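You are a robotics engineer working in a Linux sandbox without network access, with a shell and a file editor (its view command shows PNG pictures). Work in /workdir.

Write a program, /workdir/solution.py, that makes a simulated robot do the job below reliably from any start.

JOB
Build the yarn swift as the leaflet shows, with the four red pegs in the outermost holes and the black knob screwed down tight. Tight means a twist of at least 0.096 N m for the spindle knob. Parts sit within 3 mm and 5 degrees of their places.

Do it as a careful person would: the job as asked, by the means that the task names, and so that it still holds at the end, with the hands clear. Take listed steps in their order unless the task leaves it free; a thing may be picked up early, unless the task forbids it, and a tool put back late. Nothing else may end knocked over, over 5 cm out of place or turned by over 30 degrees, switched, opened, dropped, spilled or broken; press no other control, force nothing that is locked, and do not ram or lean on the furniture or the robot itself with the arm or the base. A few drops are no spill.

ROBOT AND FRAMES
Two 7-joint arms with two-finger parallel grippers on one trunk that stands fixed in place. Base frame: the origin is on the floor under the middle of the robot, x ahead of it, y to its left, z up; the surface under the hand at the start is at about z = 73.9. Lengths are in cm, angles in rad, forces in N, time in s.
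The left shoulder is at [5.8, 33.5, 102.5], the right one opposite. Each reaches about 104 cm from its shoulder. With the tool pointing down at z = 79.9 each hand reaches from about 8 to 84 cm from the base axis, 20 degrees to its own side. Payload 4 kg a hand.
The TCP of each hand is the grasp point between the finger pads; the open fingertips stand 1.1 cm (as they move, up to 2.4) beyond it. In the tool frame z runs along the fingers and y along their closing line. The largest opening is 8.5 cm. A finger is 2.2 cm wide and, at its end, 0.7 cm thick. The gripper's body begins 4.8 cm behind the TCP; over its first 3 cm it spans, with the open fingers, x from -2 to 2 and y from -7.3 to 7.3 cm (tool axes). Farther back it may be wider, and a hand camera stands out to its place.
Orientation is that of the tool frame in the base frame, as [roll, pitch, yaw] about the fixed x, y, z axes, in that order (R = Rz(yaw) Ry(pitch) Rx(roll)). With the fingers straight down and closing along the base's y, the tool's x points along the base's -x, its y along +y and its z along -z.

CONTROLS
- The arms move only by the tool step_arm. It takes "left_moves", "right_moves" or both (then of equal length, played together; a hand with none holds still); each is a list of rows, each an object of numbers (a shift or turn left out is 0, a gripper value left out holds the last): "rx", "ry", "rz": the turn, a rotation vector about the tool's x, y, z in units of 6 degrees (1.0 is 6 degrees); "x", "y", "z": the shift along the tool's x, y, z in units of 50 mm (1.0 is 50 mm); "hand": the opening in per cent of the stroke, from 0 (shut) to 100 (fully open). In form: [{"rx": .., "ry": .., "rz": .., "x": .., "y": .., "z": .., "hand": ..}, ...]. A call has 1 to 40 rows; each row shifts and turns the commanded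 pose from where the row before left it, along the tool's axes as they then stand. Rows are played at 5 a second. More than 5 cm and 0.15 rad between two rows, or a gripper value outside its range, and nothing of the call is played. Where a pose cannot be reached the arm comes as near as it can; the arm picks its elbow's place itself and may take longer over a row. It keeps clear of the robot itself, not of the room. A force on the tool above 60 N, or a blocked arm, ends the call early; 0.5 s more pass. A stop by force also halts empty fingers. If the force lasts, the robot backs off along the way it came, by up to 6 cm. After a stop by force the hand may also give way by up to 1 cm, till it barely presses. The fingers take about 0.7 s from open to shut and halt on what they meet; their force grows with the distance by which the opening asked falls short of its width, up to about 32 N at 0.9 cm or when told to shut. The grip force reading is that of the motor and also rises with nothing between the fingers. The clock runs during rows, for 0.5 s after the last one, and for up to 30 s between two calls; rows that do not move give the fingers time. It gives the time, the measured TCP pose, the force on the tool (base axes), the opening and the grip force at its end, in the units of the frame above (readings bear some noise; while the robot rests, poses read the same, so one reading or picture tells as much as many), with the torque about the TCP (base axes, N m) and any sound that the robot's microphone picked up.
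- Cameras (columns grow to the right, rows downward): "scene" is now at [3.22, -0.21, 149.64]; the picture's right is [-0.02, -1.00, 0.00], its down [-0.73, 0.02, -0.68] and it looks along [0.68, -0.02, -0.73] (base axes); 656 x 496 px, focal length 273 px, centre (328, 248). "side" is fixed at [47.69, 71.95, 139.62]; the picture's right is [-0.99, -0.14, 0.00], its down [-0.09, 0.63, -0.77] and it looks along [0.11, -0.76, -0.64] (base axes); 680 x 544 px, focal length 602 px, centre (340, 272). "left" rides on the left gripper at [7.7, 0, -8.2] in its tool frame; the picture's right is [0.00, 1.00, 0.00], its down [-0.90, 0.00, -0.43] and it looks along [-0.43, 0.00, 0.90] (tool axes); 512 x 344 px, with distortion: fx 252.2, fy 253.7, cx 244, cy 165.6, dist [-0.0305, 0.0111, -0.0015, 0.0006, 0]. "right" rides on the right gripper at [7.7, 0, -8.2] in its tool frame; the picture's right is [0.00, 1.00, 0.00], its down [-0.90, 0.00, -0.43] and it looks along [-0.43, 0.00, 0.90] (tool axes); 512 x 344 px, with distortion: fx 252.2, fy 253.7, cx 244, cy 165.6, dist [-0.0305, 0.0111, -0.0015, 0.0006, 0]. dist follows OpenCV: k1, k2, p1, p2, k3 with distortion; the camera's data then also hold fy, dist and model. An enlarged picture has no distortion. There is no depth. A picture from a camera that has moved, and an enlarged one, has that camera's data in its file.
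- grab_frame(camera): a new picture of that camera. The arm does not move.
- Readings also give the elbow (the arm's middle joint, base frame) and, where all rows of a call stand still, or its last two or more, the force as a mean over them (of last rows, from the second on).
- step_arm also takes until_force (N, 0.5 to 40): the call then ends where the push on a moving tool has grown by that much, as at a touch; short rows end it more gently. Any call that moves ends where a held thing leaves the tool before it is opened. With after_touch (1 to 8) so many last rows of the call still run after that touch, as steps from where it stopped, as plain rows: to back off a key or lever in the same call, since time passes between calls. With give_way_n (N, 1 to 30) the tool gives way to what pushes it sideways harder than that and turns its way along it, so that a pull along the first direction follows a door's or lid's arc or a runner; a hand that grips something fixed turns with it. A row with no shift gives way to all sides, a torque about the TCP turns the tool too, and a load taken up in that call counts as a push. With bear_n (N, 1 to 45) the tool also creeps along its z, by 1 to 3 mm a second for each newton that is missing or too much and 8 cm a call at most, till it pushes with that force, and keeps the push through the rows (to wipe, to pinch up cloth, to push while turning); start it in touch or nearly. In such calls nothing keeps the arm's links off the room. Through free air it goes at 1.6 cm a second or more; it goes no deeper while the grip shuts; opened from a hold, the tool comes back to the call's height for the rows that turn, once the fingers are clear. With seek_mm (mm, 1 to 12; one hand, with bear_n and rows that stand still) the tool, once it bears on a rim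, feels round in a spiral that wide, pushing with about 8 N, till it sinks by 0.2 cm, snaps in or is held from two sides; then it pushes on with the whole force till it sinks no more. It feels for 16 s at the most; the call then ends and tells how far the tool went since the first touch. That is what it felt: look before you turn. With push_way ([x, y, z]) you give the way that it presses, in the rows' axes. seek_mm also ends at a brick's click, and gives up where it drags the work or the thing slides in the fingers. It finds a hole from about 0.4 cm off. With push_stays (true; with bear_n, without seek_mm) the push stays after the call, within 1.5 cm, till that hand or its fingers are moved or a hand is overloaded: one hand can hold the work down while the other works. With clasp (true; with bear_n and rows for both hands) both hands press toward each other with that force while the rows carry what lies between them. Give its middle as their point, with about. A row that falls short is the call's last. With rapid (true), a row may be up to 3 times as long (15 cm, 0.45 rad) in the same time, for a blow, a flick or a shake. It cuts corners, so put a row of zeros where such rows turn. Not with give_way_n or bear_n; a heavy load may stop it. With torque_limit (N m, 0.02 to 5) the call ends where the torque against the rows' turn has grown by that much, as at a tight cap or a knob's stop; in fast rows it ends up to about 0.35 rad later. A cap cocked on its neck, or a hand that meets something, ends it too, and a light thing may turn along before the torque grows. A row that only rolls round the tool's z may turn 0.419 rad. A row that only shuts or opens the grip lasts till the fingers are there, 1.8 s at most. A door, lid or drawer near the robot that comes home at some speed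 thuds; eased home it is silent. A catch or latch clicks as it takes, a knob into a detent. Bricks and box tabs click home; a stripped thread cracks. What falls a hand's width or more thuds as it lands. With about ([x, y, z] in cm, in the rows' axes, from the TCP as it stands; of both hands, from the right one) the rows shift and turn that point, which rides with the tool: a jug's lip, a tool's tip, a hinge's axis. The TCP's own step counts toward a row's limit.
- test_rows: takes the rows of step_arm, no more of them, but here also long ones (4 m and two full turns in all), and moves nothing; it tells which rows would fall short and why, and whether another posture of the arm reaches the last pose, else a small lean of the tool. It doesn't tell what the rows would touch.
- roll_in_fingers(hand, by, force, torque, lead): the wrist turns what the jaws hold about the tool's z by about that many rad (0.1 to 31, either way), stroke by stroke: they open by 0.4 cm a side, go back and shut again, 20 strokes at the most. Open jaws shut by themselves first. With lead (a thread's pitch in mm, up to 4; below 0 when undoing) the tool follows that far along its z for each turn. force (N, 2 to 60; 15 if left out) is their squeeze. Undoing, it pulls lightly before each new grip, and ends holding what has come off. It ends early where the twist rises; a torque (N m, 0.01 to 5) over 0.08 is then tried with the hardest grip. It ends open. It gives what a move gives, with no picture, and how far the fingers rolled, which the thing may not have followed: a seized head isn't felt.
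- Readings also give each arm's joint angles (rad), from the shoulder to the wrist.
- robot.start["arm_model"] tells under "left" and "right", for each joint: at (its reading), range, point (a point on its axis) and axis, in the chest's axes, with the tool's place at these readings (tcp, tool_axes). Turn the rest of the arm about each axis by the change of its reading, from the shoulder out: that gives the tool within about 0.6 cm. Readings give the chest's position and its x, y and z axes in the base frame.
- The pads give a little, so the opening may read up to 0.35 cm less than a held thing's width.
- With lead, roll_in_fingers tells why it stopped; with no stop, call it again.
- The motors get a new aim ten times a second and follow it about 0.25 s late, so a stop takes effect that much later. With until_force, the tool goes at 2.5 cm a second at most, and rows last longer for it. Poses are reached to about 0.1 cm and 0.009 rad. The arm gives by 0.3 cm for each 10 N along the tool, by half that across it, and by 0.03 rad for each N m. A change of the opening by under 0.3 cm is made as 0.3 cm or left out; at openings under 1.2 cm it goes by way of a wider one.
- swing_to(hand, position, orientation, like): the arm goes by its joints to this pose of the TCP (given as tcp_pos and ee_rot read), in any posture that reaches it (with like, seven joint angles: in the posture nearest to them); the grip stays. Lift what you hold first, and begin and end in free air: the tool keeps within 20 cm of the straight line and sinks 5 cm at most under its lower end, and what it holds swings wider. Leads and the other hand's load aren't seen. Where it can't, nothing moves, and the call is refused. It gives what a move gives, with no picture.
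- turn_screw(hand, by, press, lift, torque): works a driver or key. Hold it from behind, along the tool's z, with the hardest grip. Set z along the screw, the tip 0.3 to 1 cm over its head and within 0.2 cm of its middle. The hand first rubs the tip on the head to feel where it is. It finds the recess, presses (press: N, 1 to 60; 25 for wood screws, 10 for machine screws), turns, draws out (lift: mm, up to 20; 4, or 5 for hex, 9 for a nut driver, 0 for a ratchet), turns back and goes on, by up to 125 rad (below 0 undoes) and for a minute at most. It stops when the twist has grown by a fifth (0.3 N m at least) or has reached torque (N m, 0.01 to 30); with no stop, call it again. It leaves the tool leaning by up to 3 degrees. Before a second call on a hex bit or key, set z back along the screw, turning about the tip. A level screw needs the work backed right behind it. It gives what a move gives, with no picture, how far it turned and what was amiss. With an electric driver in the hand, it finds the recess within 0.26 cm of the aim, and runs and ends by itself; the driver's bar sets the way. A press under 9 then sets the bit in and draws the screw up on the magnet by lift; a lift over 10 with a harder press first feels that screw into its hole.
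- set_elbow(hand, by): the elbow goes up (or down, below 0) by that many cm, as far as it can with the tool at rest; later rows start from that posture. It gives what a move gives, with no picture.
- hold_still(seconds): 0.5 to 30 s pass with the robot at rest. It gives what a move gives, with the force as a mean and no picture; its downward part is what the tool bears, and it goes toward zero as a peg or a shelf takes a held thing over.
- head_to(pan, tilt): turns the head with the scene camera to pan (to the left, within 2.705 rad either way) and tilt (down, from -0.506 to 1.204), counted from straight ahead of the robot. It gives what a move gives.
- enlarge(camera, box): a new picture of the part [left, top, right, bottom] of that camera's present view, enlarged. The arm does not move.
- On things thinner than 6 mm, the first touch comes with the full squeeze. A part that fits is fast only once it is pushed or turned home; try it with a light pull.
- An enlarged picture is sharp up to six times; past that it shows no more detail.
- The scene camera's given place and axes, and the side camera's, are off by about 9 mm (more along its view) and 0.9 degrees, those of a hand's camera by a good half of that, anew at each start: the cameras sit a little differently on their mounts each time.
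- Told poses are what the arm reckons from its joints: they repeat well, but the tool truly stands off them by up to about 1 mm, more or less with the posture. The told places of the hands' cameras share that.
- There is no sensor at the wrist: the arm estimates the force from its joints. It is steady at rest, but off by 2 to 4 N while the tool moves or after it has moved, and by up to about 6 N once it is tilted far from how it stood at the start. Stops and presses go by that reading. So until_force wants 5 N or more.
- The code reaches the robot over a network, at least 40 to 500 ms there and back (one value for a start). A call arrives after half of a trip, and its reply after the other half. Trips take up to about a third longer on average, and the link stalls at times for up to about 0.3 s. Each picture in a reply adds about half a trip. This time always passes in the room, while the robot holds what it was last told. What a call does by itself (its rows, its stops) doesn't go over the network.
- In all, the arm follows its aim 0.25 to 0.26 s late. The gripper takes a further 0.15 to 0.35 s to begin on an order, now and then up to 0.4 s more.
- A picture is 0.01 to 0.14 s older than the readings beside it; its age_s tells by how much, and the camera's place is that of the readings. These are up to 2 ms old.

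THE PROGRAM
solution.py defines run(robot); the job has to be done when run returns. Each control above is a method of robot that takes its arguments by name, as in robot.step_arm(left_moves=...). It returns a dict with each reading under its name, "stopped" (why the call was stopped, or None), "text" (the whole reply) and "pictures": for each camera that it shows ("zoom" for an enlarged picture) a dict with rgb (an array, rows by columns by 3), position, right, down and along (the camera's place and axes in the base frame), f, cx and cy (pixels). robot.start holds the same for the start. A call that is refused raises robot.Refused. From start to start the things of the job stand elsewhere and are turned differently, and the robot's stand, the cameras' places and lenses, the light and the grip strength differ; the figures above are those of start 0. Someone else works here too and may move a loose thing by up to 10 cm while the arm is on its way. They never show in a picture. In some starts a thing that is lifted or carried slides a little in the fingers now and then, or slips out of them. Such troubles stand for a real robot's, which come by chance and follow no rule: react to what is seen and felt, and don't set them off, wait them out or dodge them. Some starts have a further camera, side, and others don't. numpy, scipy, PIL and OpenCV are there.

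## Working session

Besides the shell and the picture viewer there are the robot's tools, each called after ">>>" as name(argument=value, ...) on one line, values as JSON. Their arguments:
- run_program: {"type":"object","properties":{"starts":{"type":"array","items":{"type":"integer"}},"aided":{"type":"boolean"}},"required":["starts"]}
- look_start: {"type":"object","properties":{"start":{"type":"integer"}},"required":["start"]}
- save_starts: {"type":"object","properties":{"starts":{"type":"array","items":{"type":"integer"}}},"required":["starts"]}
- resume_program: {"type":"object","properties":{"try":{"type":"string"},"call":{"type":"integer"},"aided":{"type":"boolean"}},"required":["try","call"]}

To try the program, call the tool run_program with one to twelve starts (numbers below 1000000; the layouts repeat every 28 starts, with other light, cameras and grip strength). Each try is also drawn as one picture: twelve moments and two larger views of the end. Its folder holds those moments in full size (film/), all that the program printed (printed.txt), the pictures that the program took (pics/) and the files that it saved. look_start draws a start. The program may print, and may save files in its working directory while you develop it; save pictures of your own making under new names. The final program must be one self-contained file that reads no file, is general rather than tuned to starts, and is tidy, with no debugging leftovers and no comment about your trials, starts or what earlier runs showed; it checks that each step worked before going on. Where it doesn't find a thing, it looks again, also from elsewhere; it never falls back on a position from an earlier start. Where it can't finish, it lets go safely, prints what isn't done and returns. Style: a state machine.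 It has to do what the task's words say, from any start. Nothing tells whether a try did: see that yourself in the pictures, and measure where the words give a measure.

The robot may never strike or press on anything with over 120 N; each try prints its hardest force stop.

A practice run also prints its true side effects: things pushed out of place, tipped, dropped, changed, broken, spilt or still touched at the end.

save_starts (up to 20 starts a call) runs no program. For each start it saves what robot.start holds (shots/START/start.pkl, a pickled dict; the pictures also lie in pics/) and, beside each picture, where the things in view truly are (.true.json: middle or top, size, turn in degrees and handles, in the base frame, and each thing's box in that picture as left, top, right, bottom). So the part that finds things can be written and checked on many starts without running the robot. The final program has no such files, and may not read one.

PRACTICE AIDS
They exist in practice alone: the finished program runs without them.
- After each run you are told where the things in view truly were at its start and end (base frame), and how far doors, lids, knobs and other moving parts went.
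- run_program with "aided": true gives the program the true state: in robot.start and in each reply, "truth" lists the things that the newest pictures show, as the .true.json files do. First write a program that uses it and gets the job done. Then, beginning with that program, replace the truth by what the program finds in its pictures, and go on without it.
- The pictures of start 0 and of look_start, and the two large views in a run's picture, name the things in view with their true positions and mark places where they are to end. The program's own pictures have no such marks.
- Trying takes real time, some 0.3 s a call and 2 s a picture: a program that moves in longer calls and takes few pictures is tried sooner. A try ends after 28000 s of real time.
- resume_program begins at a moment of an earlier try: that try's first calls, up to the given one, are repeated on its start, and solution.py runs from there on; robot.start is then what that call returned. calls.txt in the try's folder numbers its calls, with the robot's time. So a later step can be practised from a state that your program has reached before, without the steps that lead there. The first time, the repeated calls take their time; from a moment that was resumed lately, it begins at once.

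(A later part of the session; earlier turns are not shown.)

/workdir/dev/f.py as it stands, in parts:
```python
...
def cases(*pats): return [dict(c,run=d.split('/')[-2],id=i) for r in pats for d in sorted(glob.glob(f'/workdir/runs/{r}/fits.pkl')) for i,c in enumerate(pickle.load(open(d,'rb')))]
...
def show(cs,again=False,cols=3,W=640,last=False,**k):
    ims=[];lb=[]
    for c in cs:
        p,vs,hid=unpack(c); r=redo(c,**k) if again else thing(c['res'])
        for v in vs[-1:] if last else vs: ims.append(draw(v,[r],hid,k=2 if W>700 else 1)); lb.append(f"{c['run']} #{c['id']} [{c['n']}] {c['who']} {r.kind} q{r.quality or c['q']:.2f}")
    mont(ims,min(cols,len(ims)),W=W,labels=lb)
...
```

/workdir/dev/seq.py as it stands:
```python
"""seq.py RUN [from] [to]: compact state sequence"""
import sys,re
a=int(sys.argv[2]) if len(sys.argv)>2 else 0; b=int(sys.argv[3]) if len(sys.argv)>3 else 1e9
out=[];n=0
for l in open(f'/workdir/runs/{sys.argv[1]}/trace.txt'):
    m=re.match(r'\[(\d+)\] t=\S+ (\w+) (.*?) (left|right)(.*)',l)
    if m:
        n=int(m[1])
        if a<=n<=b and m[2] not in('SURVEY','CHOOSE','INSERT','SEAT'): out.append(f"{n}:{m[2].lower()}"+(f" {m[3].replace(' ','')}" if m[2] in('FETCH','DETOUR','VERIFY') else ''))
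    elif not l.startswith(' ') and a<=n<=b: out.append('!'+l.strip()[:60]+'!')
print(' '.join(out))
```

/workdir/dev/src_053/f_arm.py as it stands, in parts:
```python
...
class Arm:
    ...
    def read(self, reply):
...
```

```bash
cd /workdir && python dev/seq.py 053_start258 790 | fold -w 200; python dev/seq.py 053_start263 1080 | fold -w 200; grep -n "DETOUR" runs/053_start258/trace.txt | tail -8 | cut -c1-200; cat dev/debug.py | head -90
```

```text
792:line_up !INJECTED DROP peg at [58.15 37.67 86.02] call 797! !line_up: the peg is not in the hand! 797:recover 812:fetch peg2 826:line_up 892:verify peg2 909:detour peg3 920:fetch peg3 928:set_down
 955:fetch peg3 963:line_up 1027:verify peg3 1043:detour peg4 !detour: the peg 4 is not where it was! 1051:recover 1074:detour peg4 !detour: the peg 4 is not where it was! 1082:recover 1113:detour peg
4 !detour: the peg 4 is not where it was! 1121:recover !survey: not found: peg 4! 1149:recover 1167:detour peg4 !detour: the peg 4 is not where it was! 1175:recover 1198:detour peg4 !detour: the peg 4
 is not where it was! 1206:recover 1229:detour peg4 !detour: the peg 4 is not where it was! !Not done: seating the peg 4!
1081:set_down !INJECTED DROP peg at [75.18 18.22 78.25] call 1086! !set_down: the peg is not in the hand! 1086:recover 1102:detour peg3 1115:fetch peg3 !fetch: the peg 3 is not where it was! 1123:reco
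ver 1145:detour peg3 !detour: the peg 3 is not where it was! 1152:recover 1174:detour peg3 !detour: the peg 3 is not where it was! 1181:recover 1203:detour peg3 !detour: the peg 3 is not where it was!
 1210:recover 1236:detour peg3 !detour: the peg 3 is not where it was! 1243:recover 1265:detour peg3 !detour: the peg 3 is not where it was! 1272:recover 1294:detour peg3 !detour: the peg 3 is not whe
re it was! 1301:recover 1323:detour peg3 !detour: the peg 3 is not where it was! 1330:recover 1352:detour peg3 !detour: the peg 3 is not where it was! 1359:recover 1387:detour peg3 1398:fetch peg3 140
5:set_down 1431:fetch peg3 1438:line_up 1505:verify peg3 1521:detour peg4 !detour: the peg 4 is not where it was! 1529:recover !survey: not found: peg 4! 1568:recover 1590:detour peg4 !detour: the peg
 4 is not where it was! !Not done: seating the peg 4!
139:[364] t=416.5 DETOUR knob left
368:[909] t=1204.0 DETOUR peg 3 left
421:[1043] t=1345.6 DETOUR peg 4 left
434:[1074] t=1378.6 DETOUR peg 4 left
453:[1113] t=1422.1 DETOUR peg 4 left
471:[1167] t=1485.4 DETOUR peg 4 left
487:[1198] t=1514.8 DETOUR peg 4 left
500:[1229] t=1544.5 DETOUR peg 4 left


# ================================================================ DEV ONLY
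import pickle, time, sys
np.set_printoptions(precision=2, suppress=True, linewidth=200)
class Rec:
    def __init__(s, robot):
        s.r, s.start, s.Refused, s.log, s.truth, s.t = robot, robot.start, robot.Refused, [], robot.start.get('truth', []), 0
        s.keep('start', {}, robot.start)
    def keep(s, name, kw, reply):
        q = dict(reply)
        q['pictures'] = {} if KEEP or name not in ('start', 'enlarge') else {k: {**{a: b for a, b in p.items() if a != 'rgb'}, 'png': cv2.imencode('.png', p['rgb'])[1]} for k, p in reply.get('pictures', {}).items()}
        s.log.append((name, kw, q))
    def __getattr__(s, name):
        def call(**kw):
            try: reply = getattr(s.r, name)(**kw)
            except s.Refused as x:
                s.log.append((name, kw, {'refused': str(x), 'text': ''})); raise
            s.keep(name, kw, reply); s.t = reply.get('time_s', s.t)
            if reply.get('pictures'): s.truth = reply.get('truth', [])
            n = len(s.log) - 1
            if name == 'test_rows':
                if 'every row' not in reply['text']: print(f'   [{n}] test_rows:', reply['text'][:130].replace('\n', ' / '))
            elif reply.get('stopped') or 'heard' in reply.get('text', '') or name in ('roll_in_fingers', 'swing_to'):
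                side = 'left' if 'left_moves' in kw or kw.get('hand') == 'left' else 'right'
                print(f'   [{n}] {name} t={s.t}', (reply.get('stopped') or '')[:90], [l for l in reply['text'].split('\n') if l.startswith(('heard', 'fingers rolled'))], reply.get(side + '_tcp_pos'), reply.get(side + '_wrist_force'), reply.get(side + '_width'))
            return reply
        return call
REC = None
FITS = []
LASTQ = []
_fit = fit
_vi, _fi = View.__init__, Fingers.__init__
def _v(s, p, c): _vi(s, p, c); s.n = len(REC.log) - 1
def _f(s, t, o): _fi(s, t, o); s.args = (t, float(o))
View.__init__, Fingers.__init__ = _v, _f
def fit(part, views, shift, tilt=(0, 0, 0), axes=np.eye(3), about=None, hidden_by=(), tries=3):
    args = (shift, tilt, axes, about, hidden_by, tries)
    r = _fit(part, views, *args)
    who = sys._getframe(1).f_code.co_name
    k = 1
    while who in ('settle', '<genexpr>', 'likeliest', 'settle_bar'): k += 1; who = sys._getframe(k).f_code.co_name
    ts = [t for t in REC.truth if part.kind in t['name']]
    out, e = '', 0
    if ts:
        t = min(ts, key=lambda t: length(r.middle - t['centre'])); e = length(r.middle - t["centre"])
        out = f'err {r.middle - t["centre"]} tilt {np.degrees(np.arccos(min(1, r.axis[2]))):.1f}/{t["tilt"]}'
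        if isinstance(r, Bar): out += f' dyaw {np.degrees(nearest(r.heading - t["yaw"] * DEG, 0, np.pi)):.1f}'
    P = lambda p: (p.kind, p.pose.copy(), p.scale) if isinstance(p, Part) else ('fingers', *p.args)
    FITS.append(dict(n=len(REC.log) - 1, who=who, part=P(part), res=P(r), q=r.quality, shift=shift, tilt=tilt, axes=axes, about=about, hid=[P(h) for h in hidden_by], tries=tries, truth=REC.truth,
                     views=[(v.n, v.told.copy(), v.camera.name, v.camera.error.copy(), [P(h) for h in v.hidden_by]) for v in views]))
    LASTQ.append(r.quality)
    quiet = (who in ('candidates', 'fit_whole_bar') and r.quality < (0.85 if isinstance(r, Bar) and who == 'candidates' else 0.55)) or (who in ('confirm', 'follow', 'calibrate_arm', 'fit_whole_bar') and r.quality > 0.75 and (e < 0.6 or who != 'confirm'))
    if not quiet:
        print(f'   [{len(REC.log) - 1}] #{len(FITS) - 1} {who} {views[0].camera.name[0]} {part.kind} q{r.quality:.2f} moved {r.middle - part.middle} {out}')
    return r
KEEP = False
STATES = []
def traced(cls, name):
    f = getattr(cls, name)
    def g(self, *a):
        if name.upper() in State.__members__:
            print(f'[{len(REC.log) - 1}] t={REC.t} {name.upper()} {self.name} {self.arm.side}' + (f' spot {self.spot.place} axis {self.spot.axis}' if self.spot else ''))
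            if self.calibrated and name not in ('insert', 'seat') and not KEEP:
                STATES.append((len(REC.log) - 1, name, plain(dict(scene=self.scene, name=self.name, spot=self.spot, arm=self.arms.index(self.arm), head=self.head.error, arms=[(a.camera.error, a.load, a.mount) for a in self.arms]))))
        r = f(self, *a)
        if name == 'best_grasp': print(f'   grasp {r[0].side} {r[1].place} h{np.degrees(r[1].heading - r[0].inward(r[1].place)):.0f} l{np.degrees(r[1].lean):.0f}')
        if name == 'best_placing': print(f'   placing {r.place} h{np.degrees(r.heading - self.arm.inward(r.place)):.0f} l{np.degrees(r.lean):.0f}')
        if name == 'post_watcher': d = r.mouth - r.camera.told[:3, 3]; print(f'   watcher {length(d):.0f} cm, {np.degrees(nearest(bearing(d) - self.arm.stance.heading - np.pi / 2, 0, np.pi)):.0f} deg')
        if name == 'follow':
            h = self.arm.stance.heading
            print(f'   [{len(REC.log) - 1}] #{len(FITS) - 1} way {(self.aside + UP * self.entered) @ turn(UP * h)} tcpz {self.arm.tool[2, 3]:.2f} pressed {self.pressed:.2f} tip {np.degrees(self.arm.held.axis @ turn(UP * h))[:2].round(1)} q{np.array(LASTQ[-1 - isinstance(self.base, Bar):])}')
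        if name == 'calibrate_arm': print(f'   => q{r.quality:.2f} scale {r.scale:.3f} err {a[0].camera.error[:3, 3]} {np.degrees(turn_vector(a[0].camera.error[:3, :3]))}', [(round(t['size'][0] / 42, 3), r.middle - t['centre']) for t in REC.truth if r.kind in t['name']])
        if name == 'height_of': print(f'   => height over seat {r:.2f}')
        return r
    setattr(cls, name, g)
def plain(x):
    if isinstance(x, Part): return ('#part', x.kind, x.pose.tolist(), float(x.scale))
    if isinstance(x, (Scene, Tray)): return ('#obj', type(x).__name__, plain(x.__dict__))
    if isinstance(x, np.ndarray): return ('#arr', x.tolist())
    if isinstance(x, np.generic): return x.item()
    if isinstance(x, dict): return {k: plain(v) for k, v in x.items()}
    return [plain(v) for v in x] if isinstance(x, (list, tuple)) else x
def unplain(x):
    if isinstance(x, tuple):
        if x[0] == '#part': return (Block if x[1] == 'block' else new_part)(x[1], np.array(x[2]), x[3]) if x[1] != 'stand' else None
        if x[0] == '#arr': return np.array(x[1])
        o = object.__new__(globals()[x[1]])
        if x[1] == 'Scene': o.__init__(None)
        o.__dict__.update(unplain(x[2])); return o
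```

```bash
cd /workdir && sed -n 415,512p runs/053_start258/trace.txt | cut -c1-150; awk '/^\[1102\]/,/^\[1210\]/' runs/053_start263/trace.txt | cut -c1-150
```

```text
   => height over seat 0.10
[1031] t=1332.3 SURVEY peg 3 left
   [1039] #451 sighting s pale q0.97 moved [0.24 0.19 0.01] err [ 0.02 -0.06 -0.01] tilt 0.5/0 dyaw 0.6
   [1040] #452 sighting s dark q0.93 moved [ 0.23  0.2  -0.03] err [ 0.01 -0.04 -0.06] tilt 0.3/0 dyaw -0.4
   [1043] #455 confirm s peg q0.00 moved [0. 0. 0.] err [-0.01 -0.01 -0.05] tilt 89.5/90
[1043] t=1345.6 CHOOSE peg 3 left
[1043] t=1345.6 DETOUR peg 4 left
   [1048] #456 sight l peg q0.52 moved [-0.06 -0.05 -0.28] err [-0.07 -0.06 -0.33] tilt 92.7/90
   [1049] #458 candidates l peg q0.66 moved [-0.57 -0.57 -0.23] err [-0.05 -0.03 -0.34] tilt 94.8/90
   [1049] #459 candidates l peg q0.66 moved [ 0.03  0.04 -0.13] err [-0.01  0.01 -0.47] tilt 98.9/90
   [1051] #470 candidates l peg q0.84 moved [-0.74  1.65 -1.17] err [-0.   -0.05  0.06] tilt 0.0/0
detour: the peg 4 is not where it was
[1051] t=1352.0 RECOVER peg 4 left
[1052] t=1357.0 SURVEY peg 4 left
   [1057] #475 sighting s pale q0.97 moved [0.25 0.19 0.01] err [ 0.02 -0.06 -0.02] tilt 0.5/0 dyaw 0.6
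   [1058] #476 sighting s dark q0.92 moved [ 0.23  0.2  -0.04] err [ 0.01 -0.04 -0.06] tilt 0.3/0 dyaw -0.4
   [1062] #480 confirm s peg q0.12 moved [-0.06  0.01 -0.07] err [ 2.19 26.94 -0.15] tilt 0.0/0
   [1069] #482 candidates l peg q0.98 moved [-0.95 -1.01  0.11] err [ 0.02 -0.03  0.  ] tilt 90.9/90
[1074] t=1378.6 CHOOSE peg 4 left
[1074] t=1378.6 DETOUR peg 4 left
   [1079] #494 sight l peg q0.55 moved [-0.03  0.04 -0.52] err [-0.01  0.   -0.52] tilt 95.3/90
   [1080] #496 candidates l peg q0.59 moved [-0.3  -0.32 -0.14] err [-0.02 -0.04 -0.25] tilt 92.7/90
   [1080] #497 candidates l peg q0.59 moved [0.02 0.01 0.02] err [ 0.   -0.03 -0.23] tilt 94.3/90
   [1082] #507 candidates l peg q0.59 moved [ 0.06 -0.03 -0.4 ] err [ 0.25 -0.11  0.67] tilt 0.0/0
detour: the peg 4 is not where it was
[1082] t=1382.7 RECOVER peg 4 left
[1083] t=1387.2 SURVEY peg 4 left
   [1088] #510 sighting s pale q0.97 moved [0.24 0.19 0.01] err [ 0.02 -0.06 -0.02] tilt 0.5/0 dyaw 0.7
   [1089] #511 sighting s dark q0.93 moved [ 0.23  0.2  -0.03] err [ 0.01 -0.04 -0.06] tilt 0.3/0 dyaw -0.4
   [1093] #515 confirm s peg q0.21 moved [-0.84  0.69 -0.21] err [ 1.4  27.62 -0.28] tilt 0.0/0
   [1101] #528 candidates l peg q0.63 moved [-0.11  0.12 -0.02] err [-16.56  -9.53  -5.58] tilt 87.4/0
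   [1108] #531 candidates r peg q0.90 moved [-0.96 -0.7  -0.19] err [ 0.28  0.17 -0.3 ] tilt 88.7/90
   [1108] #532 candidates r peg q0.60 moved [-0.81 -0.58 -0.29] err [ 0.43  0.29 -0.4 ] tilt 83.2/90
   [1108] #533 candidates r peg q0.58 moved [-0.01 -0.01  0.01] err [ 0.43  0.29 -0.38] tilt 83.2/90
   [1109] #535 candidates r peg q0.55 moved [-0.14  0.07  0.36] err [ 2.12  2.5  -1.85] tilt 89.3/0
   [1109] #536 candidates r peg q0.57 moved [0.07 0.05 0.03] err [ 2.18  2.56 -1.81] tilt 90.5/0
   [1110] #545 candidates r peg q0.56 moved [ 0.07  0.05 -0.  ] err [-1.51 -1.25  0.23] tilt 91.2/90
[1113] t=1422.1 CHOOSE peg 4 left
[1113] t=1422.1 DETOUR peg 4 left
   [1118] #552 sight l peg q0.56 moved [-0.2   0.02 -0.07] err [-0.09  0.05 -0.08] tilt 91.2/90
   [1119] #554 candidates l peg q0.57 moved [-0.33 -0.34 -0.16] err [-0.05 -0.07 -0.27] tilt 92.9/90
   [1119] #555 candidates l peg q0.58 moved [ 0.    0.   -0.03] err [-0.05 -0.06 -0.29] tilt 94.0/90
detour: the peg 4 is not where it was
[1121] t=1426.3 RECOVER peg 4 left
[1122] t=1431.1 SURVEY peg 4 left
   [1127] #572 sighting s pale q0.98 moved [0.24 0.19 0.01] err [ 0.02 -0.06 -0.02] tilt 0.5/0 dyaw 0.6
   [1128] #573 sighting s dark q0.93 moved [ 0.24  0.21 -0.04] err [ 0.02 -0.04 -0.07] tilt 0.3/0 dyaw -0.4
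   [1132] #577 confirm s peg q0.11 moved [0.11 0.01 0.09] err [ 2.36 26.94  0.01] tilt 0.0/0
survey: not found: peg 4
[1149] t=1465.7 RECOVER peg 4 left
[1150] t=1467.8 SURVEY peg 4 left
   [1152] #585 sighting s pale q0.97 moved [0.25 0.19 0.01] err [ 0.02 -0.06 -0.02] tilt 0.5/0 dyaw 0.6
   [1153] #586 sighting s dark q0.92 moved [ 0.23  0.2  -0.03] err [ 0.01 -0.04 -0.06] tilt 0.3/0 dyaw -0.4
   [1157] #590 confirm s peg q0.17 moved [-1.1   0.51 -0.44] err [ 1.14 27.44 -0.52] tilt 0.0/0
   [1164] #592 candidates l peg q0.99 moved [-1.01 -0.98  0.07] err [-0.03  0.01 -0.03] tilt 90.9/90
[1167] t=1485.4 CHOOSE peg 4 left
[1167] t=1485.4 DETOUR peg 4 left
   [1172] #593 sight l peg q0.57 moved [ 0.04 -0.04 -0.63] err [-0.02 -0.01 -0.63] tilt 95.2/90
   [1173] #595 candidates l peg q0.69 moved [-0.52 -0.53 -0.55] err [-0.    0.01 -0.66] tilt 96.2/90
   [1173] #596 candidates l peg q0.70 moved [ 0.03  0.04 -0.15] err [ 0.03  0.05 -0.81] tilt 99.5/90
detour: the peg 4 is not where it was
[1175] t=1489.5 RECOVER peg 4 left
[1176] t=1494.3 SURVEY peg 4 left
   [1181] #614 sighting s pale q0.97 moved [0.25 0.19 0.01] err [ 0.02 -0.06 -0.02] tilt 0.5/0 dyaw 0.6
   [1182] #615 sighting s dark q0.92 moved [ 0.23  0.2  -0.03] err [ 0.01 -0.04 -0.06] tilt 0.3/0 dyaw -0.4
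   [1186] #619 confirm s peg q0.18 moved [-0.85  0.75 -0.26] err [ 1.4  27.68 -0.34] tilt 0.0/0
   [1193] #621 candidates l peg q0.98 moved [-0.95 -0.99  0.11] err [ 0.02 -0.01 -0.  ] tilt 91.2/90
   [1195] #631 candidates l peg q0.61 moved [ 0.5  -1.42  0.32] err [ 4.76 -0.27  0.21] tilt 90.8/90
   [1195] #632 candidates l peg q0.64 moved [-0.44  0.11 -0.01] err [ 4.32 -0.17  0.21] tilt 90.5/90
   [1195] #633 candidates l peg q0.59 moved [ 0.73 -1.38  0.61] err [ 5.   -0.24  0.5 ] tilt 92.7/90
   [1195] #634 candidates l peg q0.58 moved [-0.    0.01  0.03] err [ 5.   -0.23  0.53] tilt 92.7/90
[1198] t=1514.8 CHOOSE peg 4 left
[1198] t=1514.8 DETOUR peg 4 left
   [1203] #635 sight l peg q0.54 moved [-0.04 -0.06 -0.41] err [-0.04 -0.05 -0.39] tilt 94.1/90
   [1204] #637 candidates l peg q0.56 moved [-0.28 -0.35 -0.05] err [-0.   -0.07 -0.16] tilt 90.1/90
   [1204] #638 candidates l peg q0.59 moved [-0.03  0.06 -0.11] err [-0.03 -0.01 -0.27] tilt 89.1/90
   [1206] #647 candidates l peg q0.78 moved [ 0.5  -1.18 -1.12] err [ 0.06 -0.05  0.11] tilt 0.0/0
detour: the peg 4 is not where it was
[1206] t=1518.9 RECOVER peg 4 left
[1207] t=1523.2 SURVEY peg 4 left
   [1212] #650 sighting s pale q0.98 moved [0.25 0.19 0.01] err [ 0.02 -0.06 -0.02] tilt 0.5/0 dyaw 0.6
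   [1213] #651 sighting s dark q0.94 moved [ 0.23  0.2  -0.04] err [ 0.01 -0.04 -0.06] tilt 0.3/0 dyaw -0.4
   [1217] #655 confirm s peg q0.15 moved [-0.79  0.72 -0.17] err [ 1.46 27.66 -0.24] tilt 0.0/0
   [1224] #657 candidates l peg q0.99 moved [-0.96 -1.    0.11] err [ 0.01 -0.02  0.  ] tilt 90.5/90
[1229] t=1544.5 CHOOSE peg 4 left
[1229] t=1544.5 DETOUR peg 4 left
   [1234] #668 sight l peg q0.51 moved [-0.05 -0.02 -0.52] err [-0.05 -0.05 -0.52] tilt 94.3/90
   [1235] #670 candidates l peg q0.65 moved [-0.56 -0.58  0.01] err [-0.04 -0.04 -0.1 ] tilt 91.6/90
   [1235] #671 candidates l peg q0.63 moved [ 0.01 -0.02 -0.1 ] err [-0.03 -0.06 -0.2 ] tilt 94.9/90
   [1237] #680 candidates l peg q0.59 moved [-1.29 -0.33  0.1 ] err [-2.08 -2.39 -4.86] tilt 0.0/0
   [1237] #681 candidates l peg q0.59 moved [-0.01 -0.   -0.01] err [-2.08 -2.39 -4.88] tilt 0.0/0
   [1237] #683 candidates l peg q0.65 moved [-0.    0.   -0.49] err [ 0.16 -0.09  0.49] tilt 0.0/0
   [1237] #684 candidates l peg q0.67 moved [-0.07 -0.38  0.01] err [-4.3  -2.11 -0.1 ] tilt 89.5/90
   [1237] #685 candidates l peg q0.67 moved [-0.14 -0.11  0.01] err [-4.44 -2.22 -0.09] tilt 89.1/90
detour: the peg 4 is not where it was
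Not done: seating the peg 4
[1102] t=1267.4 CHOOSE peg 3 left spot [68.64 15.41 74.65] axis [-0.66 -0.75  0.  ]
[1102] t=1267.4 DETOUR peg 3 left
   [1107] #621 sight l peg q0.50 moved [ 0.11  0.1  -0.12] err [ 0.06  0.12 -0.1 ] tilt 90.8/90
   [1108] #623 candidates l peg q0.74 moved [-0.35 -0.21  0.05] err [0.05 0.19 0.01] tilt 88.9/90
[1115] t=1284.1 FETCH peg 3 left spot [68.64 15.41 74.65] axis [-0.66 -0.75  0.  ]
   grasp left [75.96 18.5  76.  ] h11 l-15
   [1120] #629 sight l peg q0.58 moved [ 0.   -0.07 -0.1 ] err [ 0.05  0.12 -0.08] tilt 90.9/90
   [1121] #632 candidates l peg q0.58 moved [-0.01 -0.17  0.02] err [ 0.06 -0.07  0.02] tilt 89.9/90
   [1122] #635 candidates l peg q0.93 moved [-0.77  1.21 -0.23] err [-1.03 -5.22 -4.94] tilt 0.0/0
   [1122] #636 candidates l peg q0.82 moved [-0.69  1.17 -0.24] err [-0.11 -0.06  1.05] tilt 0.0/0
   [1122] #638 candidates l peg q0.56 moved [-0.02 -0.12  0.02] err [-1.69 -9.66 -8.15] tilt 79.0/0
   [1122] #639 candidates l peg q0.84 moved [-1.01  0.32  0.01] err [-1.75 -9.09 -8.13] tilt 88.5/0
fetch: the peg 3 is not where it was
[1123] t=1290.3 RECOVER peg 3 left spot [68.64 15.41 74.65] axis [-0.66 -0.75  0.  ]
[1124] t=1294.4 SURVEY peg 3 left spot [68.64 15.41 74.65] axis [-0.66 -0.75  0.  ]
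   [1129] #643 sighting s pale q0.98 moved [0.13 0.07 0.  ] err [-0.01  0.07 -0.03] tilt 0.2/0 dyaw 0.4
   [1130] #644 sighting s dark q0.93 moved [ 0.17  0.08 -0.01] err [ 0.03 -0.02 -0.05] tilt 0.1/0 dyaw 0.3
   [1133] #647 confirm s peg q0.20 moved [0.27 0.56 0.16] err [ -4.89 -25.51   0.16] tilt 0.0/0
   [1134] #648 confirm s peg q0.76 moved [-0.6  -0.1  -0.09] err [-0.63 -0.04  0.17] tilt 83.9/90
   [1135] #652 candidates s peg q0.64 moved [-0.75 -0.16 -0.32] err [ 0.32  0.12 -0.35] tilt 88.6/90
   [1135] #653 candidates s peg q0.64 moved [ 0.01  0.   -0.02] err [ 0.33  0.13 -0.37] tilt 88.5/90
   [1135] #654 candidates s peg q0.64 moved [-0.73 -0.15 -0.34] err [-0.25 -0.02  0.23] tilt 89.1/90
   [1135] #655 candidates s peg q0.63 moved [ 0.02  0.   -0.02] err [-0.23 -0.02  0.21] tilt 89.1/90
   [1135] #656 candidates s peg q0.60 moved [-0.49 -0.16 -0.25] err [-0.4  -0.13  0.71] tilt 94.6/90
   [1135] #657 candidates s peg q0.59 moved [ 0.01  0.01 -0.01] err [-0.39 -0.12  0.7 ] tilt 94.6/90
   [1135] #658 candidates s peg q0.56 moved [-0.39 -0.38 -0.18] err [ 0.69 -0.09 -0.21] tilt 82.3/90
   [1135] #659 candidates s peg q0.59 moved [-0.11  0.02 -0.04] err [ 0.58 -0.07 -0.26] tilt 84.9/90
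   [1135] #660 candidates s peg q0.56 moved [-0.37 -0.38 -0.19] err [ 0.12 -0.24  0.37] tilt 82.0/90
   [1135] #661 candidates s peg q0.60 moved [-0.12  0.03 -0.05] err [-0.01 -0.22  0.32] tilt 84.1/90
   [1135] #662 candidates s peg q0.56 moved [-0.39 -0.38 -0.19] err [-0.31 -0.35  0.77] tilt 81.9/90
   [1135] #663 candidates s peg q0.61 moved [-0.08  0.02 -0.04] err [-0.38 -0.33  0.73] tilt 84.3/90
   [1136] #666 candidates s peg q0.78 moved [1.12 1.15 0.5 ] err [-1.21 -0.27  0.46] tilt 88.3/90
   [1136] #668 candidates s peg q0.66 moved [0.57 0.2  0.18] err [-2.02 -0.33  1.44] tilt 85.4/90
   [1136] #670 candidates s peg q0.74 moved [ 0.61 -0.02  0.16] err [-0.77 -0.24  0.53] tilt 76.6/90
   [1140] #674 candidates l peg q0.59 moved [-0.51 -0.15  0.1 ] err [-0.22 -0.1   0.06] tilt 91.0/90
   [1140] #675 candidates l peg q0.59 moved [ 0.02 -0.    0.01] err [-0.2  -0.1   0.08] tilt 92.2/90
   [1140] #676 candidates l peg q0.61 moved [-0.28 -0.1  -0.09] err [-0.49 -0.38  0.87] tilt 91.9/90
   [1140] #677 candidates l peg q0.66 moved [ 0.38 -0.05  0.07] err [-0.11 -0.43  0.94] tilt 87.7/90
   [1140] #678 candidates l peg q0.91 moved [ 0.07 -0.   -0.36] err [ 0.36  0.05 -0.4 ] tilt 91.8/90
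   [1140] #679 candidates l peg q0.89 moved [ 0.41  0.22 -1.03] err [ 0.2  -0.05 -0.07] tilt 92.6/90
[1145] t=1318.5 CHOOSE peg 3 left spot [68.64 15.41 74.65] axis [-0.66 -0.75  0.  ]
[1145] t=1318.5 DETOUR peg 3 left
   [1150] #699 sight l peg q0.46 moved [-0.04  0.09 -0.04] err [ 0.08 -0.01  0.03] tilt 89.3/90
   [1151] #703 candidates l peg q0.56 moved [-0.03 -0.   -0.47] err [ 0.64  0.16 -0.51] tilt 88.2/90
   [1151] #704 candidates l peg q0.66 moved [-0.6   0.02  0.  ] err [ 0.04  0.17 -0.5 ] tilt 89.7/90
detour: the peg 3 is not where it was
[1152] t=1322.9 RECOVER peg 3 left
[1153] t=1326.6 SURVEY peg 3 left
   [1158] #708 sighting s pale q0.98 moved [0.13 0.07 0.01] err [-0.01  0.07 -0.03] tilt 0.2/0 dyaw 0.4
   [1159] #709 sighting s dark q0.93 moved [ 0.17  0.08 -0.02] err [ 0.03 -0.02 -0.05] tilt 0.1/0 dyaw 0.3
   [1162] #712 confirm s peg q0.18 moved [ 0.01 -0.03  0.01] err [25.96 -4.99  0.01] tilt 0.0/0
   [1163] #713 confirm s peg q0.72 moved [ 0.03  0.01 -0.  ] err [-0.7  -0.05  0.25] tilt 84.1/90
   [1164] #717 candidates s peg q0.60 moved [-0.71  0.08 -0.3 ] err [ 0.63  0.13 -0.33] tilt 93.4/90
   [1164] #718 candidates s peg q0.62 moved [ 0.01  0.   -0.01] err [ 0.64  0.13 -0.35] tilt 93.5/90
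   [1164] #719 candidates s peg q0.60 moved [-0.7   0.09 -0.3 ] err [ 0.04 -0.01  0.26] tilt 94.0/90
   [1164] #720 candidates s peg q0.60 moved [ 0.01  0.   -0.01] err [ 0.06 -0.01  0.25] tilt 94.0/90
   [1164] #721 candidates s peg q0.59 moved [-0.69  0.09 -0.31] err [-0.34 -0.11  0.65] tilt 94.3/90
   [1164] #722 candidates s peg q0.58 moved [ 0.01  0.   -0.01] err [-0.33 -0.11  0.64] tilt 94.4/90
   [1164] #723 candidates s peg q0.57 moved [-0.62 -0.12 -0.26] err [ 0.73 -0.07 -0.3 ] tilt 82.5/90
   [1164] #724 candidates s peg q0.68 moved [-0.1   0.01 -0.03] err [ 0.63 -0.06 -0.32] tilt 84.8/90
   [1164] #725 candidates s peg q0.56 moved [-0.62 -0.12 -0.27] err [ 0.13 -0.22  0.29] tilt 81.5/90
   [1164] #726 candidates s peg q0.68 moved [-0.08  0.01 -0.03] err [ 0.05 -0.21  0.26] tilt 84.2/90
   [1164] #727 candidates s peg q0.66 moved [-0.66 -0.1  -0.32] err [-0.31 -0.31  0.64] tilt 84.1/90
   [1164] #728 candidates s peg q0.65 moved [ 0.02  0.01 -0.01] err [-0.29 -0.3   0.62] tilt 84.2/90
   [1165] #731 candidates s peg q0.78 moved [1.13 1.15 0.49] err [-1.2  -0.27  0.46] tilt 88.3/90
   [1165] #732 candidates s peg q0.61 moved [0.94 1.25 0.41] err [-2.45 -0.36  1.38] tilt 93.1/90
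   [1165] #733 candidates s peg q0.71 moved [0.38 0.02 0.11] err [-2.07 -0.33  1.49] tilt 85.5/90
   [1165] #735 candidates s peg q0.70 moved [ 0.59 -0.04  0.16] err [-0.77 -0.24  0.53] tilt 76.8/90
   [1165] #737 candidates s peg q0.73 moved [ 0.58 -0.02  0.15] err [-1.84 -0.4   1.52] tilt 76.4/90
   [1169] #740 candidates l peg q0.64 moved [-1.03 -0.03  0.21] err [-0.22 -0.2   0.18] tilt 85.6/90
   [1169] #741 candidates l peg q0.95 moved [ 0.35  0.12 -0.17] err [ 0.14 -0.08  0.01] tilt 92.5/90
   [1169] #742 candidates l peg q0.90 moved [-0.03  0.41 -0.96] err [ 0.26 -0.08  0.  ] tilt 95.3/90
   [1169] #743 candidates l peg q0.55 moved [-1.36  0.1  -0.48] err [-0.54 -0.07 -0.52] tilt 84.6/90
   [1169] #744 candidates l peg q0.58 moved [ 0.01  0.01 -0.04] err [-0.53 -0.06 -0.56] tilt 84.7/90
   [1169] #745 candidates l peg q0.57 moved [-1.43  0.11 -0.43] err [-1.14 -0.39  0.53] tilt 84.6/90
   [1169] #746 candidates l peg q0.55 moved [ 0.01  0.01 -0.04] err [-1.12 -0.38  0.49] tilt 84.4/90
[1174] t=1348.7 CHOOSE peg 3 left
[1174] t=1348.7 DETOUR peg 3 left
   [1179] #765 sight l peg q0.53 moved [-0.38  0.28  0.1 ] err [-0.3   0.16  0.21] tilt 94.0/90
   [1180] #769 candidates l peg q0.58 moved [-1.05  0.03  0.05] err [-0.38  0.19  0.01] tilt 91.3/90
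   [1180] #770 candidates l peg q0.68 moved [ 0.47 -0.01 -0.03] err [ 0.09  0.18 -0.02] tilt 88.5/90
detour: the peg 3 is not where it was
[1181] t=1353.0 RECOVER peg 3 left
[1182] t=1356.7 SURVEY peg 3 left
   [1187] #774 sighting s pale q0.98 moved [0.13 0.07 0.01] err [-0.01  0.07 -0.03] tilt 0.2/0 dyaw 0.4
   [1188] #775 sighting s dark q0.94 moved [ 0.17  0.08 -0.02] err [ 0.03 -0.02 -0.05] tilt 0.1/0 dyaw 0.3
   [1191] #778 confirm s peg q0.17 moved [ 0.16 -0.18  0.2 ] err [26.1  -5.15  0.2 ] tilt 0.0/0
   [1192] #779 confirm s peg q0.69 moved [ 0.02  0.01 -0.  ] err [-0.7  -0.05  0.25] tilt 84.0/90
   [1193] #783 candidates s peg q0.64 moved [-0.75 -0.16 -0.32] err [ 0.33  0.12 -0.36] tilt 88.5/90
   [1193] #784 candidates s peg q0.63 moved [ 0.01  0.   -0.02] err [ 0.34  0.12 -0.37] tilt 88.5/90
   [1193] #785 candidates s peg q0.63 moved [-0.73 -0.16 -0.34] err [-0.24 -0.02  0.23] tilt 89.2/90
   [1193] #786 candidates s peg q0.64 moved [ 0.01  0.01 -0.02] err [-0.23 -0.02  0.21] tilt 89.1/90
   [1193] #787 candidates s peg q0.60 moved [-0.48 -0.16 -0.26] err [-0.4  -0.12  0.71] tilt 94.6/90
   [1193] #788 candidates s peg q0.59 moved [ 0.01  0.01 -0.01] err [-0.39 -0.12  0.69] tilt 94.6/90
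   [1193] #789 candidates s peg q0.55 moved [-0.39 -0.38 -0.18] err [ 0.68 -0.09 -0.22] tilt 82.3/90
   [1193] #790 candidates s peg q0.61 moved [-0.11  0.02 -0.05] err [ 0.57 -0.07 -0.27] tilt 84.7/90
   [1193] #791 candidates s peg q0.56 moved [-0.39 -0.38 -0.2 ] err [ 0.09 -0.24  0.37] tilt 81.8/90
   [1193] #792 candidates s peg q0.57 moved [-0.09  0.02 -0.04] err [-0.01 -0.22  0.32] tilt 84.3/90
   [1193] #794 candidates s peg q0.63 moved [ 0.25 -0.03  0.03] err [-0.38 -0.32  0.69] tilt 83.6/90
   [1194] #797 candidates s peg q0.76 moved [1.11 1.15 0.49] err [-1.21 -0.27  0.45] tilt 88.5/90
   [1194] #798 candidates s peg q0.59 moved [0.94 1.24 0.41] err [-2.45 -0.36  1.38] tilt 93.0/90
   [1194] #799 candidates s peg q0.68 moved [0.38 0.03 0.11] err [-2.07 -0.33  1.49] tilt 85.4/90
   [1194] #801 candidates s peg q0.74 moved [0.52 0.04 0.13] err [-0.87 -0.18  0.5 ] tilt 75.3/90
   [1194] #803 candidates s peg q0.73 moved [0.55 0.26 0.15] err [-1.96 -0.37  1.45] tilt 74.5/90
   [1198] #806 candidates l peg q0.57 moved [-0.56 -0.18  0.08] err [ 0.23 -0.1   0.04] tilt 91.8/90
   [1198] #807 candidates l peg q0.92 moved [ 0.07  0.13 -0.14] err [ 0.3   0.03 -0.1 ] tilt 91.6/90
   [1198] #809 candidates l peg q0.65 moved [ 0.71 -0.02  0.07] err [ 0.48 -0.4   0.95] tilt 108.6/90
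   [1198] #810 candidates l peg q0.55 moved [-1.59 -0.19 -0.15] err [-0.79 -0.11 -0.18] tilt 84.0/90
   [1200] #825 candidates l peg q0.65 moved [0.21 0.19 0.34] err [-37.17  17.11   0.3 ] tilt 91.7/90
   [1200] #826 candidates l peg q0.67 moved [ 0.02 -0.01  0.04] err [-37.15  17.1    0.33] tilt 89.5/90
   [1200] #827 candidates l peg q0.64 moved [ 0.13 -0.03  0.14] err [-36.96  16.42   0.7 ] tilt 88.1/90
   [1200] #828 candidates l peg q0.65 moved [0.01 0.01 0.03] err [-36.94  16.42   0.74] tilt 87.0/90
   [1200] #829 candidates l peg q0.64 moved [ 0.19 -0.44  0.26] err [-36.71  15.7    1.22] tilt 90.8/90
   [1200] #830 candidates l peg q0.68 moved [0.   0.58 0.08] err [-36.7   16.27   1.3 ] tilt 96.0/90
[1203] t=1381.0 CHOOSE peg 3 left
[1203] t=1381.0 DETOUR peg 3 left
   [1208] #837 sight l peg q0.46 moved [-0.15  0.15  0.1 ] err [0.07 0.13 0.16] tilt 90.5/90
   [1209] #841 candidates l peg q0.70 moved [-0.63  0.01  0.08] err [ 0.1   0.18 -0.27] tilt 89.8/90
detour: the peg 3 is not where it was
[1210] t=1385.3 RECOVER peg 3 left
```

```bash
cd /workdir && cat > /tmp/s.py <<'E'
import sys; sys.argv=['x']
exec(open('/workdir/dev/f.py').read())
A=cases('053_start258'); B=cases('053_start263')
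show([A[456],A[482],A[494],B[621],B[629],B[699]],last=True,W=520)
E
python /tmp/s.py
```

```text
(no output)
```

View /workdir/dev/m.png

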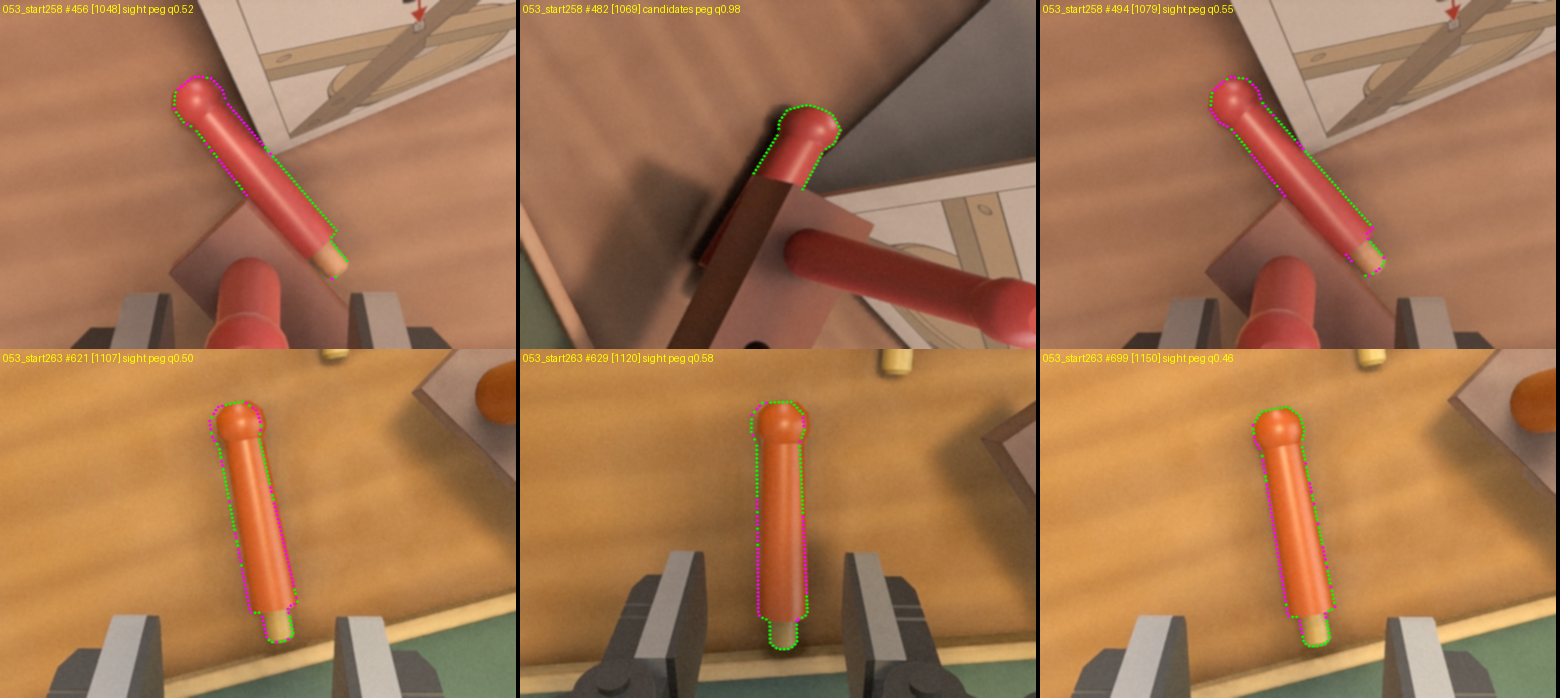

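```bash
cd /workdir && cat src/c_fit.py; grep -n "likely\|clear\b" src/b_parts.py
```

```text
# ---------------------------------------------------------------- pictures and outline fitting

class View:
    """A picture without distortion, with its camera and what stands in its way."""

    def __init__(self, picture, camera):
        axes = np.c_[picture["right"], picture["down"], picture["along"]]
        self.told = pose(picture["position"], Rotation.from_matrix(axes).as_matrix())
        self.focal, self.centre = picture["f"], np.array([picture["cx"], picture["cy"]])
        self.rgb = np.sqrt(cv2.GaussianBlur(picture["rgb"].astype(np.float32) ** 2, (0, 0), 0.8))
        self.size = np.array(self.rgb.shape[1::-1])
        self.camera, self.hidden_by = camera, camera.hidden_by

    @property
    def frame(self):
        return self.told @ self.camera.error

    @property
    def eye(self):
        return self.frame[:3, 3]

    def depth(self, points):
        return (points - self.eye) @ self.frame[:3, 2]

    def project(self, points, frame=None):
        frame = self.frame if frame is None else frame
        seen = (points - frame[:3, 3]) @ frame[:3, :3]
        return seen[..., :2] / np.maximum(seen[..., 2:], 0.5) * self.focal + self.centre

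    def on_plane(self, pixels, height):
        flat = (np.asarray(pixels, float) - self.centre) / self.focal
        rays = flat @ self.frame[:3, :2].T + self.frame[:3, 2]
        return self.eye + rays * (height - self.eye[2]) / np.minimum(rays[..., 2:], -1e-3)

    def sample(self, pixels, image=None):
        return cv2.remap(self.rgb if image is None else image, pixels.astype(np.float32), None,
                         cv2.INTER_LINEAR, borderMode=cv2.BORDER_REPLICATE)

    def shows(self, points, hidden_by=()):
        pixels = self.project(points)
        shown = (self.depth(points) > 3) & np.all((pixels > 3) & (pixels < self.size - 4), axis=1)
        for thing in (*self.hidden_by, *hidden_by):
            if shown.any():
                shown[shown] = ~thing.hides(self.eye, points[shown])
        return shown


class Camera:
    """A camera of the robot; `error` is how it truly sits against its told pose."""

    def __init__(self, robot, name):
        self.robot, self.name = robot, name
        self.error, self.hidden_by = np.eye(4), []
        self.lens = View(robot.start["pictures"][name], self)
        self.told = self.lens.told

    def look(self, points=None):
        """A new view: the whole, or enlarged to show these points."""
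        size = self.lens.size
        corner, span = np.zeros(2), size
        if points is not None:
            pixels = np.clip(self.lens.project(points, self.told @ self.error), 0, size)
            span = size * np.clip(1.25 * max(np.ptp(pixels, axis=0) / size) + 0.04, 1 / 6, 1)
            corner = np.clip((pixels.min(0) + pixels.max(0) - span) / 2, 0, size - span)
        box = [int(edge) for edge in (*corner, *(corner + span))]
        view = View(self.robot.enlarge(camera=self.name, box=box)["pictures"]["zoom"], self)
        self.told = view.told
        return view


class Edges:
    """The visible outline of a part in one view, and where the picture has edges near it."""
    CONTRAST = 1.5  # grey levels a pixel

    def __init__(self, part, view, hidden_by):
        points, tangents = part.outline(view)
        shown = view.shows(part.world(points), hidden_by)
        self.view, self.points = view, points[shown]
        self.world = part.world(self.points)
        self.pixels = view.project(self.world)
        along = view.project(part.world(self.points + 0.01 * tangents[shown])) - self.pixels
        self.normals = along[:, ::-1] * (1, -1) / np.maximum(length(along), 1e-9)[:, None]
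        self.grain = view.depth(self.world) / view.focal  # cm a pixel
        self.noise = np.maximum(0.5, (0.04 if part.kind == "knob" else 0.02) / self.grain)

    def support(self, motions, guesses, coarseness):
        """How well each guess, a mix of the outline's motions, lays it on edges of the right direction."""
        shrink = float(min(1, np.median(self.grain) / coarseness))
        image = cv2.resize(self.view.rgb, None, fx=shrink, fy=shrink, interpolation=cv2.INTER_AREA)
        du, dv = np.gradient(image, axis=1), np.gradient(image, axis=0)
        uu, uv, vv = (du * du).sum(2), (du * dv).sum(2), (dv * dv).sum(2)
        whole = uu + vv + 4 * self.CONTRAST ** 2
        shares = [(c * c * uu + 2 * c * s * uv + s * s * vv) / whole for c, s, _ in ring(1, 0, 24)[:12]]
        maps = np.array([cv2.GaussianBlur(np.pad(share ** 4, 1), (0, 0), 0.8) for share in shares])
        bins = np.rint(np.arctan2(*self.normals.T[::-1]) * 12 / np.pi).astype(int) % 12
        total, stride = np.zeros(len(guesses)), len(bins) // 100 + 1
        for index in range(0, len(bins), stride):
            pixels = self.view.project(self.world[index] + guesses @ motions[:, index])
            u, v = np.clip((pixels + 0.5) * shrink + 1, 0, np.array(image.shape[1::-1]) + 1).astype(int).T
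            total += maps[bins[index], v, u]
        return total * stride

    def match(self, reach):
        """Finds, across the outline, the likeliest edge within `reach` cm."""
        width = np.maximum(reach / self.grain, 3 * self.noise + 0.5)
        steps = np.arange(-int(width.max()) - 2, int(width.max()) + 3)
        spots = self.pixels[:, None] + steps[:, None] * self.normals[:, None]
        sideways = self.normals[:, None, ::-1] * (1.5, -1.5)
        left, right = self.view.sample(spots + sideways), self.view.sample(spots - sideways)
        light = (left ** 2 + right ** 2 + self.view.sample(spots) ** 2) / 3  # a lens blurs light, not grey levels
        across = length(np.gradient(light, axis=1)) / np.sqrt(4 * light.mean((1, 2)) + 1)[:, None]
        peak = (across[:, 1:-1] > across[:, :-2]) & (across[:, 1:-1] >= across[:, 2:])
        peak &= (across > np.maximum(self.CONTRAST, length(left - right) / 2))[:, 1:-1]
        merit = peak * np.sqrt(across[:, 1:-1]) * np.maximum(0, 1.2 - (steps[1:-1] / width[:, None]) ** 2)
        rows, best = np.arange(len(merit)), merit.argmax(1) + 1
        before, top, after = (across[rows, best + k] for k in (-1, 0, 1))
        offset = steps[best] + 0.5 * (after - before) / np.maximum(2 * top - before - after, 1e-6)
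        self.found = merit.max(1) > 0
        self.targets = self.pixels + np.where(self.found, offset, 0)[:, None] * self.normals
        return self

    def errors(self, part):
        miss = self.view.project(part.world(self.points)) - self.targets
        return (miss * self.normals).sum(1) / self.noise


def likely_changes(outlines, moved, spread, count):
    """Searches a grid over all that `spread` allows for the few best changes of pose."""
    motions = [np.array([moved(step).world(edges.points) - edges.world for step in np.diag(spread) * 1e-3]) * 1e3
               for edges in outlines]
    across = np.hstack([((edges.view.project(edges.world + motion * 1e-3) - edges.pixels) * edges.normals).sum(2)
                        * edges.grain * 1e3 for edges, motion in zip(outlines, motions)])
    sizes, ways = np.linalg.eigh(across @ across.T / across.shape[1])
    sizes = np.sqrt(np.maximum(sizes, 1e-12))
    coarseness = max(0.04, 0.7 * np.median(outlines[0].grain))
    while np.prod(2 * (2.5 * sizes // coarseness) + 1) > 30000:
        coarseness *= 1.15
    grid = np.stack(np.meshgrid(*[np.arange(-n, n + 1) for n in 2.5 * sizes // coarseness]), -1).reshape(-1, 6)
    grid = grid[length(grid * coarseness / sizes) < 2.7]
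    guesses = (grid * coarseness / sizes) @ ways.T
    score = sum(edges.support(motion, guesses, coarseness * 1.2) for edges, motion in zip(outlines, motions))
    best = []
    while len(best) < count and score.max() > 0:
        best.append(guesses[score.argmax()] * spread)
        score[length(grid - grid[score.argmax()]) < 2.5] = 0
    return best


def fit(part, views, shift, tilt=(0, 0, 0), axes=np.eye(3), about=None, hidden_by=(), tries=3):
    """The part, moved so that its outline lies on the views' edges; the share that does is its quality.

    `shift` and `tilt` tell how far it may be off along and about `axes`, which stand at `about`.
    """
    about = part.middle if about is None else about
    spread = np.r_[shift, tilt]

    def moved(change):
        return part.moved(axes @ change[:3], turn(axes @ change[3:]), about)

    def outlines(change):
        every = [Edges(moved(change), view, hidden_by) for view in views]
        return [edges for edges in every if len(edges.points) >= 12]

    def refined(change):
        for width in (0.2, 0.14, 0.1, 0.06, 0.06):
            matches = [edges.match(width) for edges in outlines(change)]
            if not matches:
                return 0.0, change
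            found, ease = np.concatenate([edges.found for edges in matches]), width / 0.06

            def errors(guess):
                there = moved(guess)
                return np.concatenate([edges.errors(there) for edges in matches]) / ease, found * 0.2 * ease ** 2

            change = solve(errors, spread, change, rounds=2)
        return np.mean(found / (1 + (errors(change)[0] / 2) ** 4)), change

    def merit(outcome):
        return outcome[0] - 0.01 * np.sum((outcome[1] / np.maximum(spread, 1e-9)) ** 2)

    first = outlines(np.zeros(6))
    starts = [np.zeros(6)] + (likely_changes(first, moved, spread, tries) if first and tries else [])
    quality, change = max(map(refined, starts), key=merit)
    result = moved(change)
    result.quality = float(quality)
    return result
25:    likely, clear = 0.53, 0.72  # shares of its outline that have to show for it to be found, and to leave no doubt
150:    likely, clear = 0.72, 0.88  # other things have straight edges too
```

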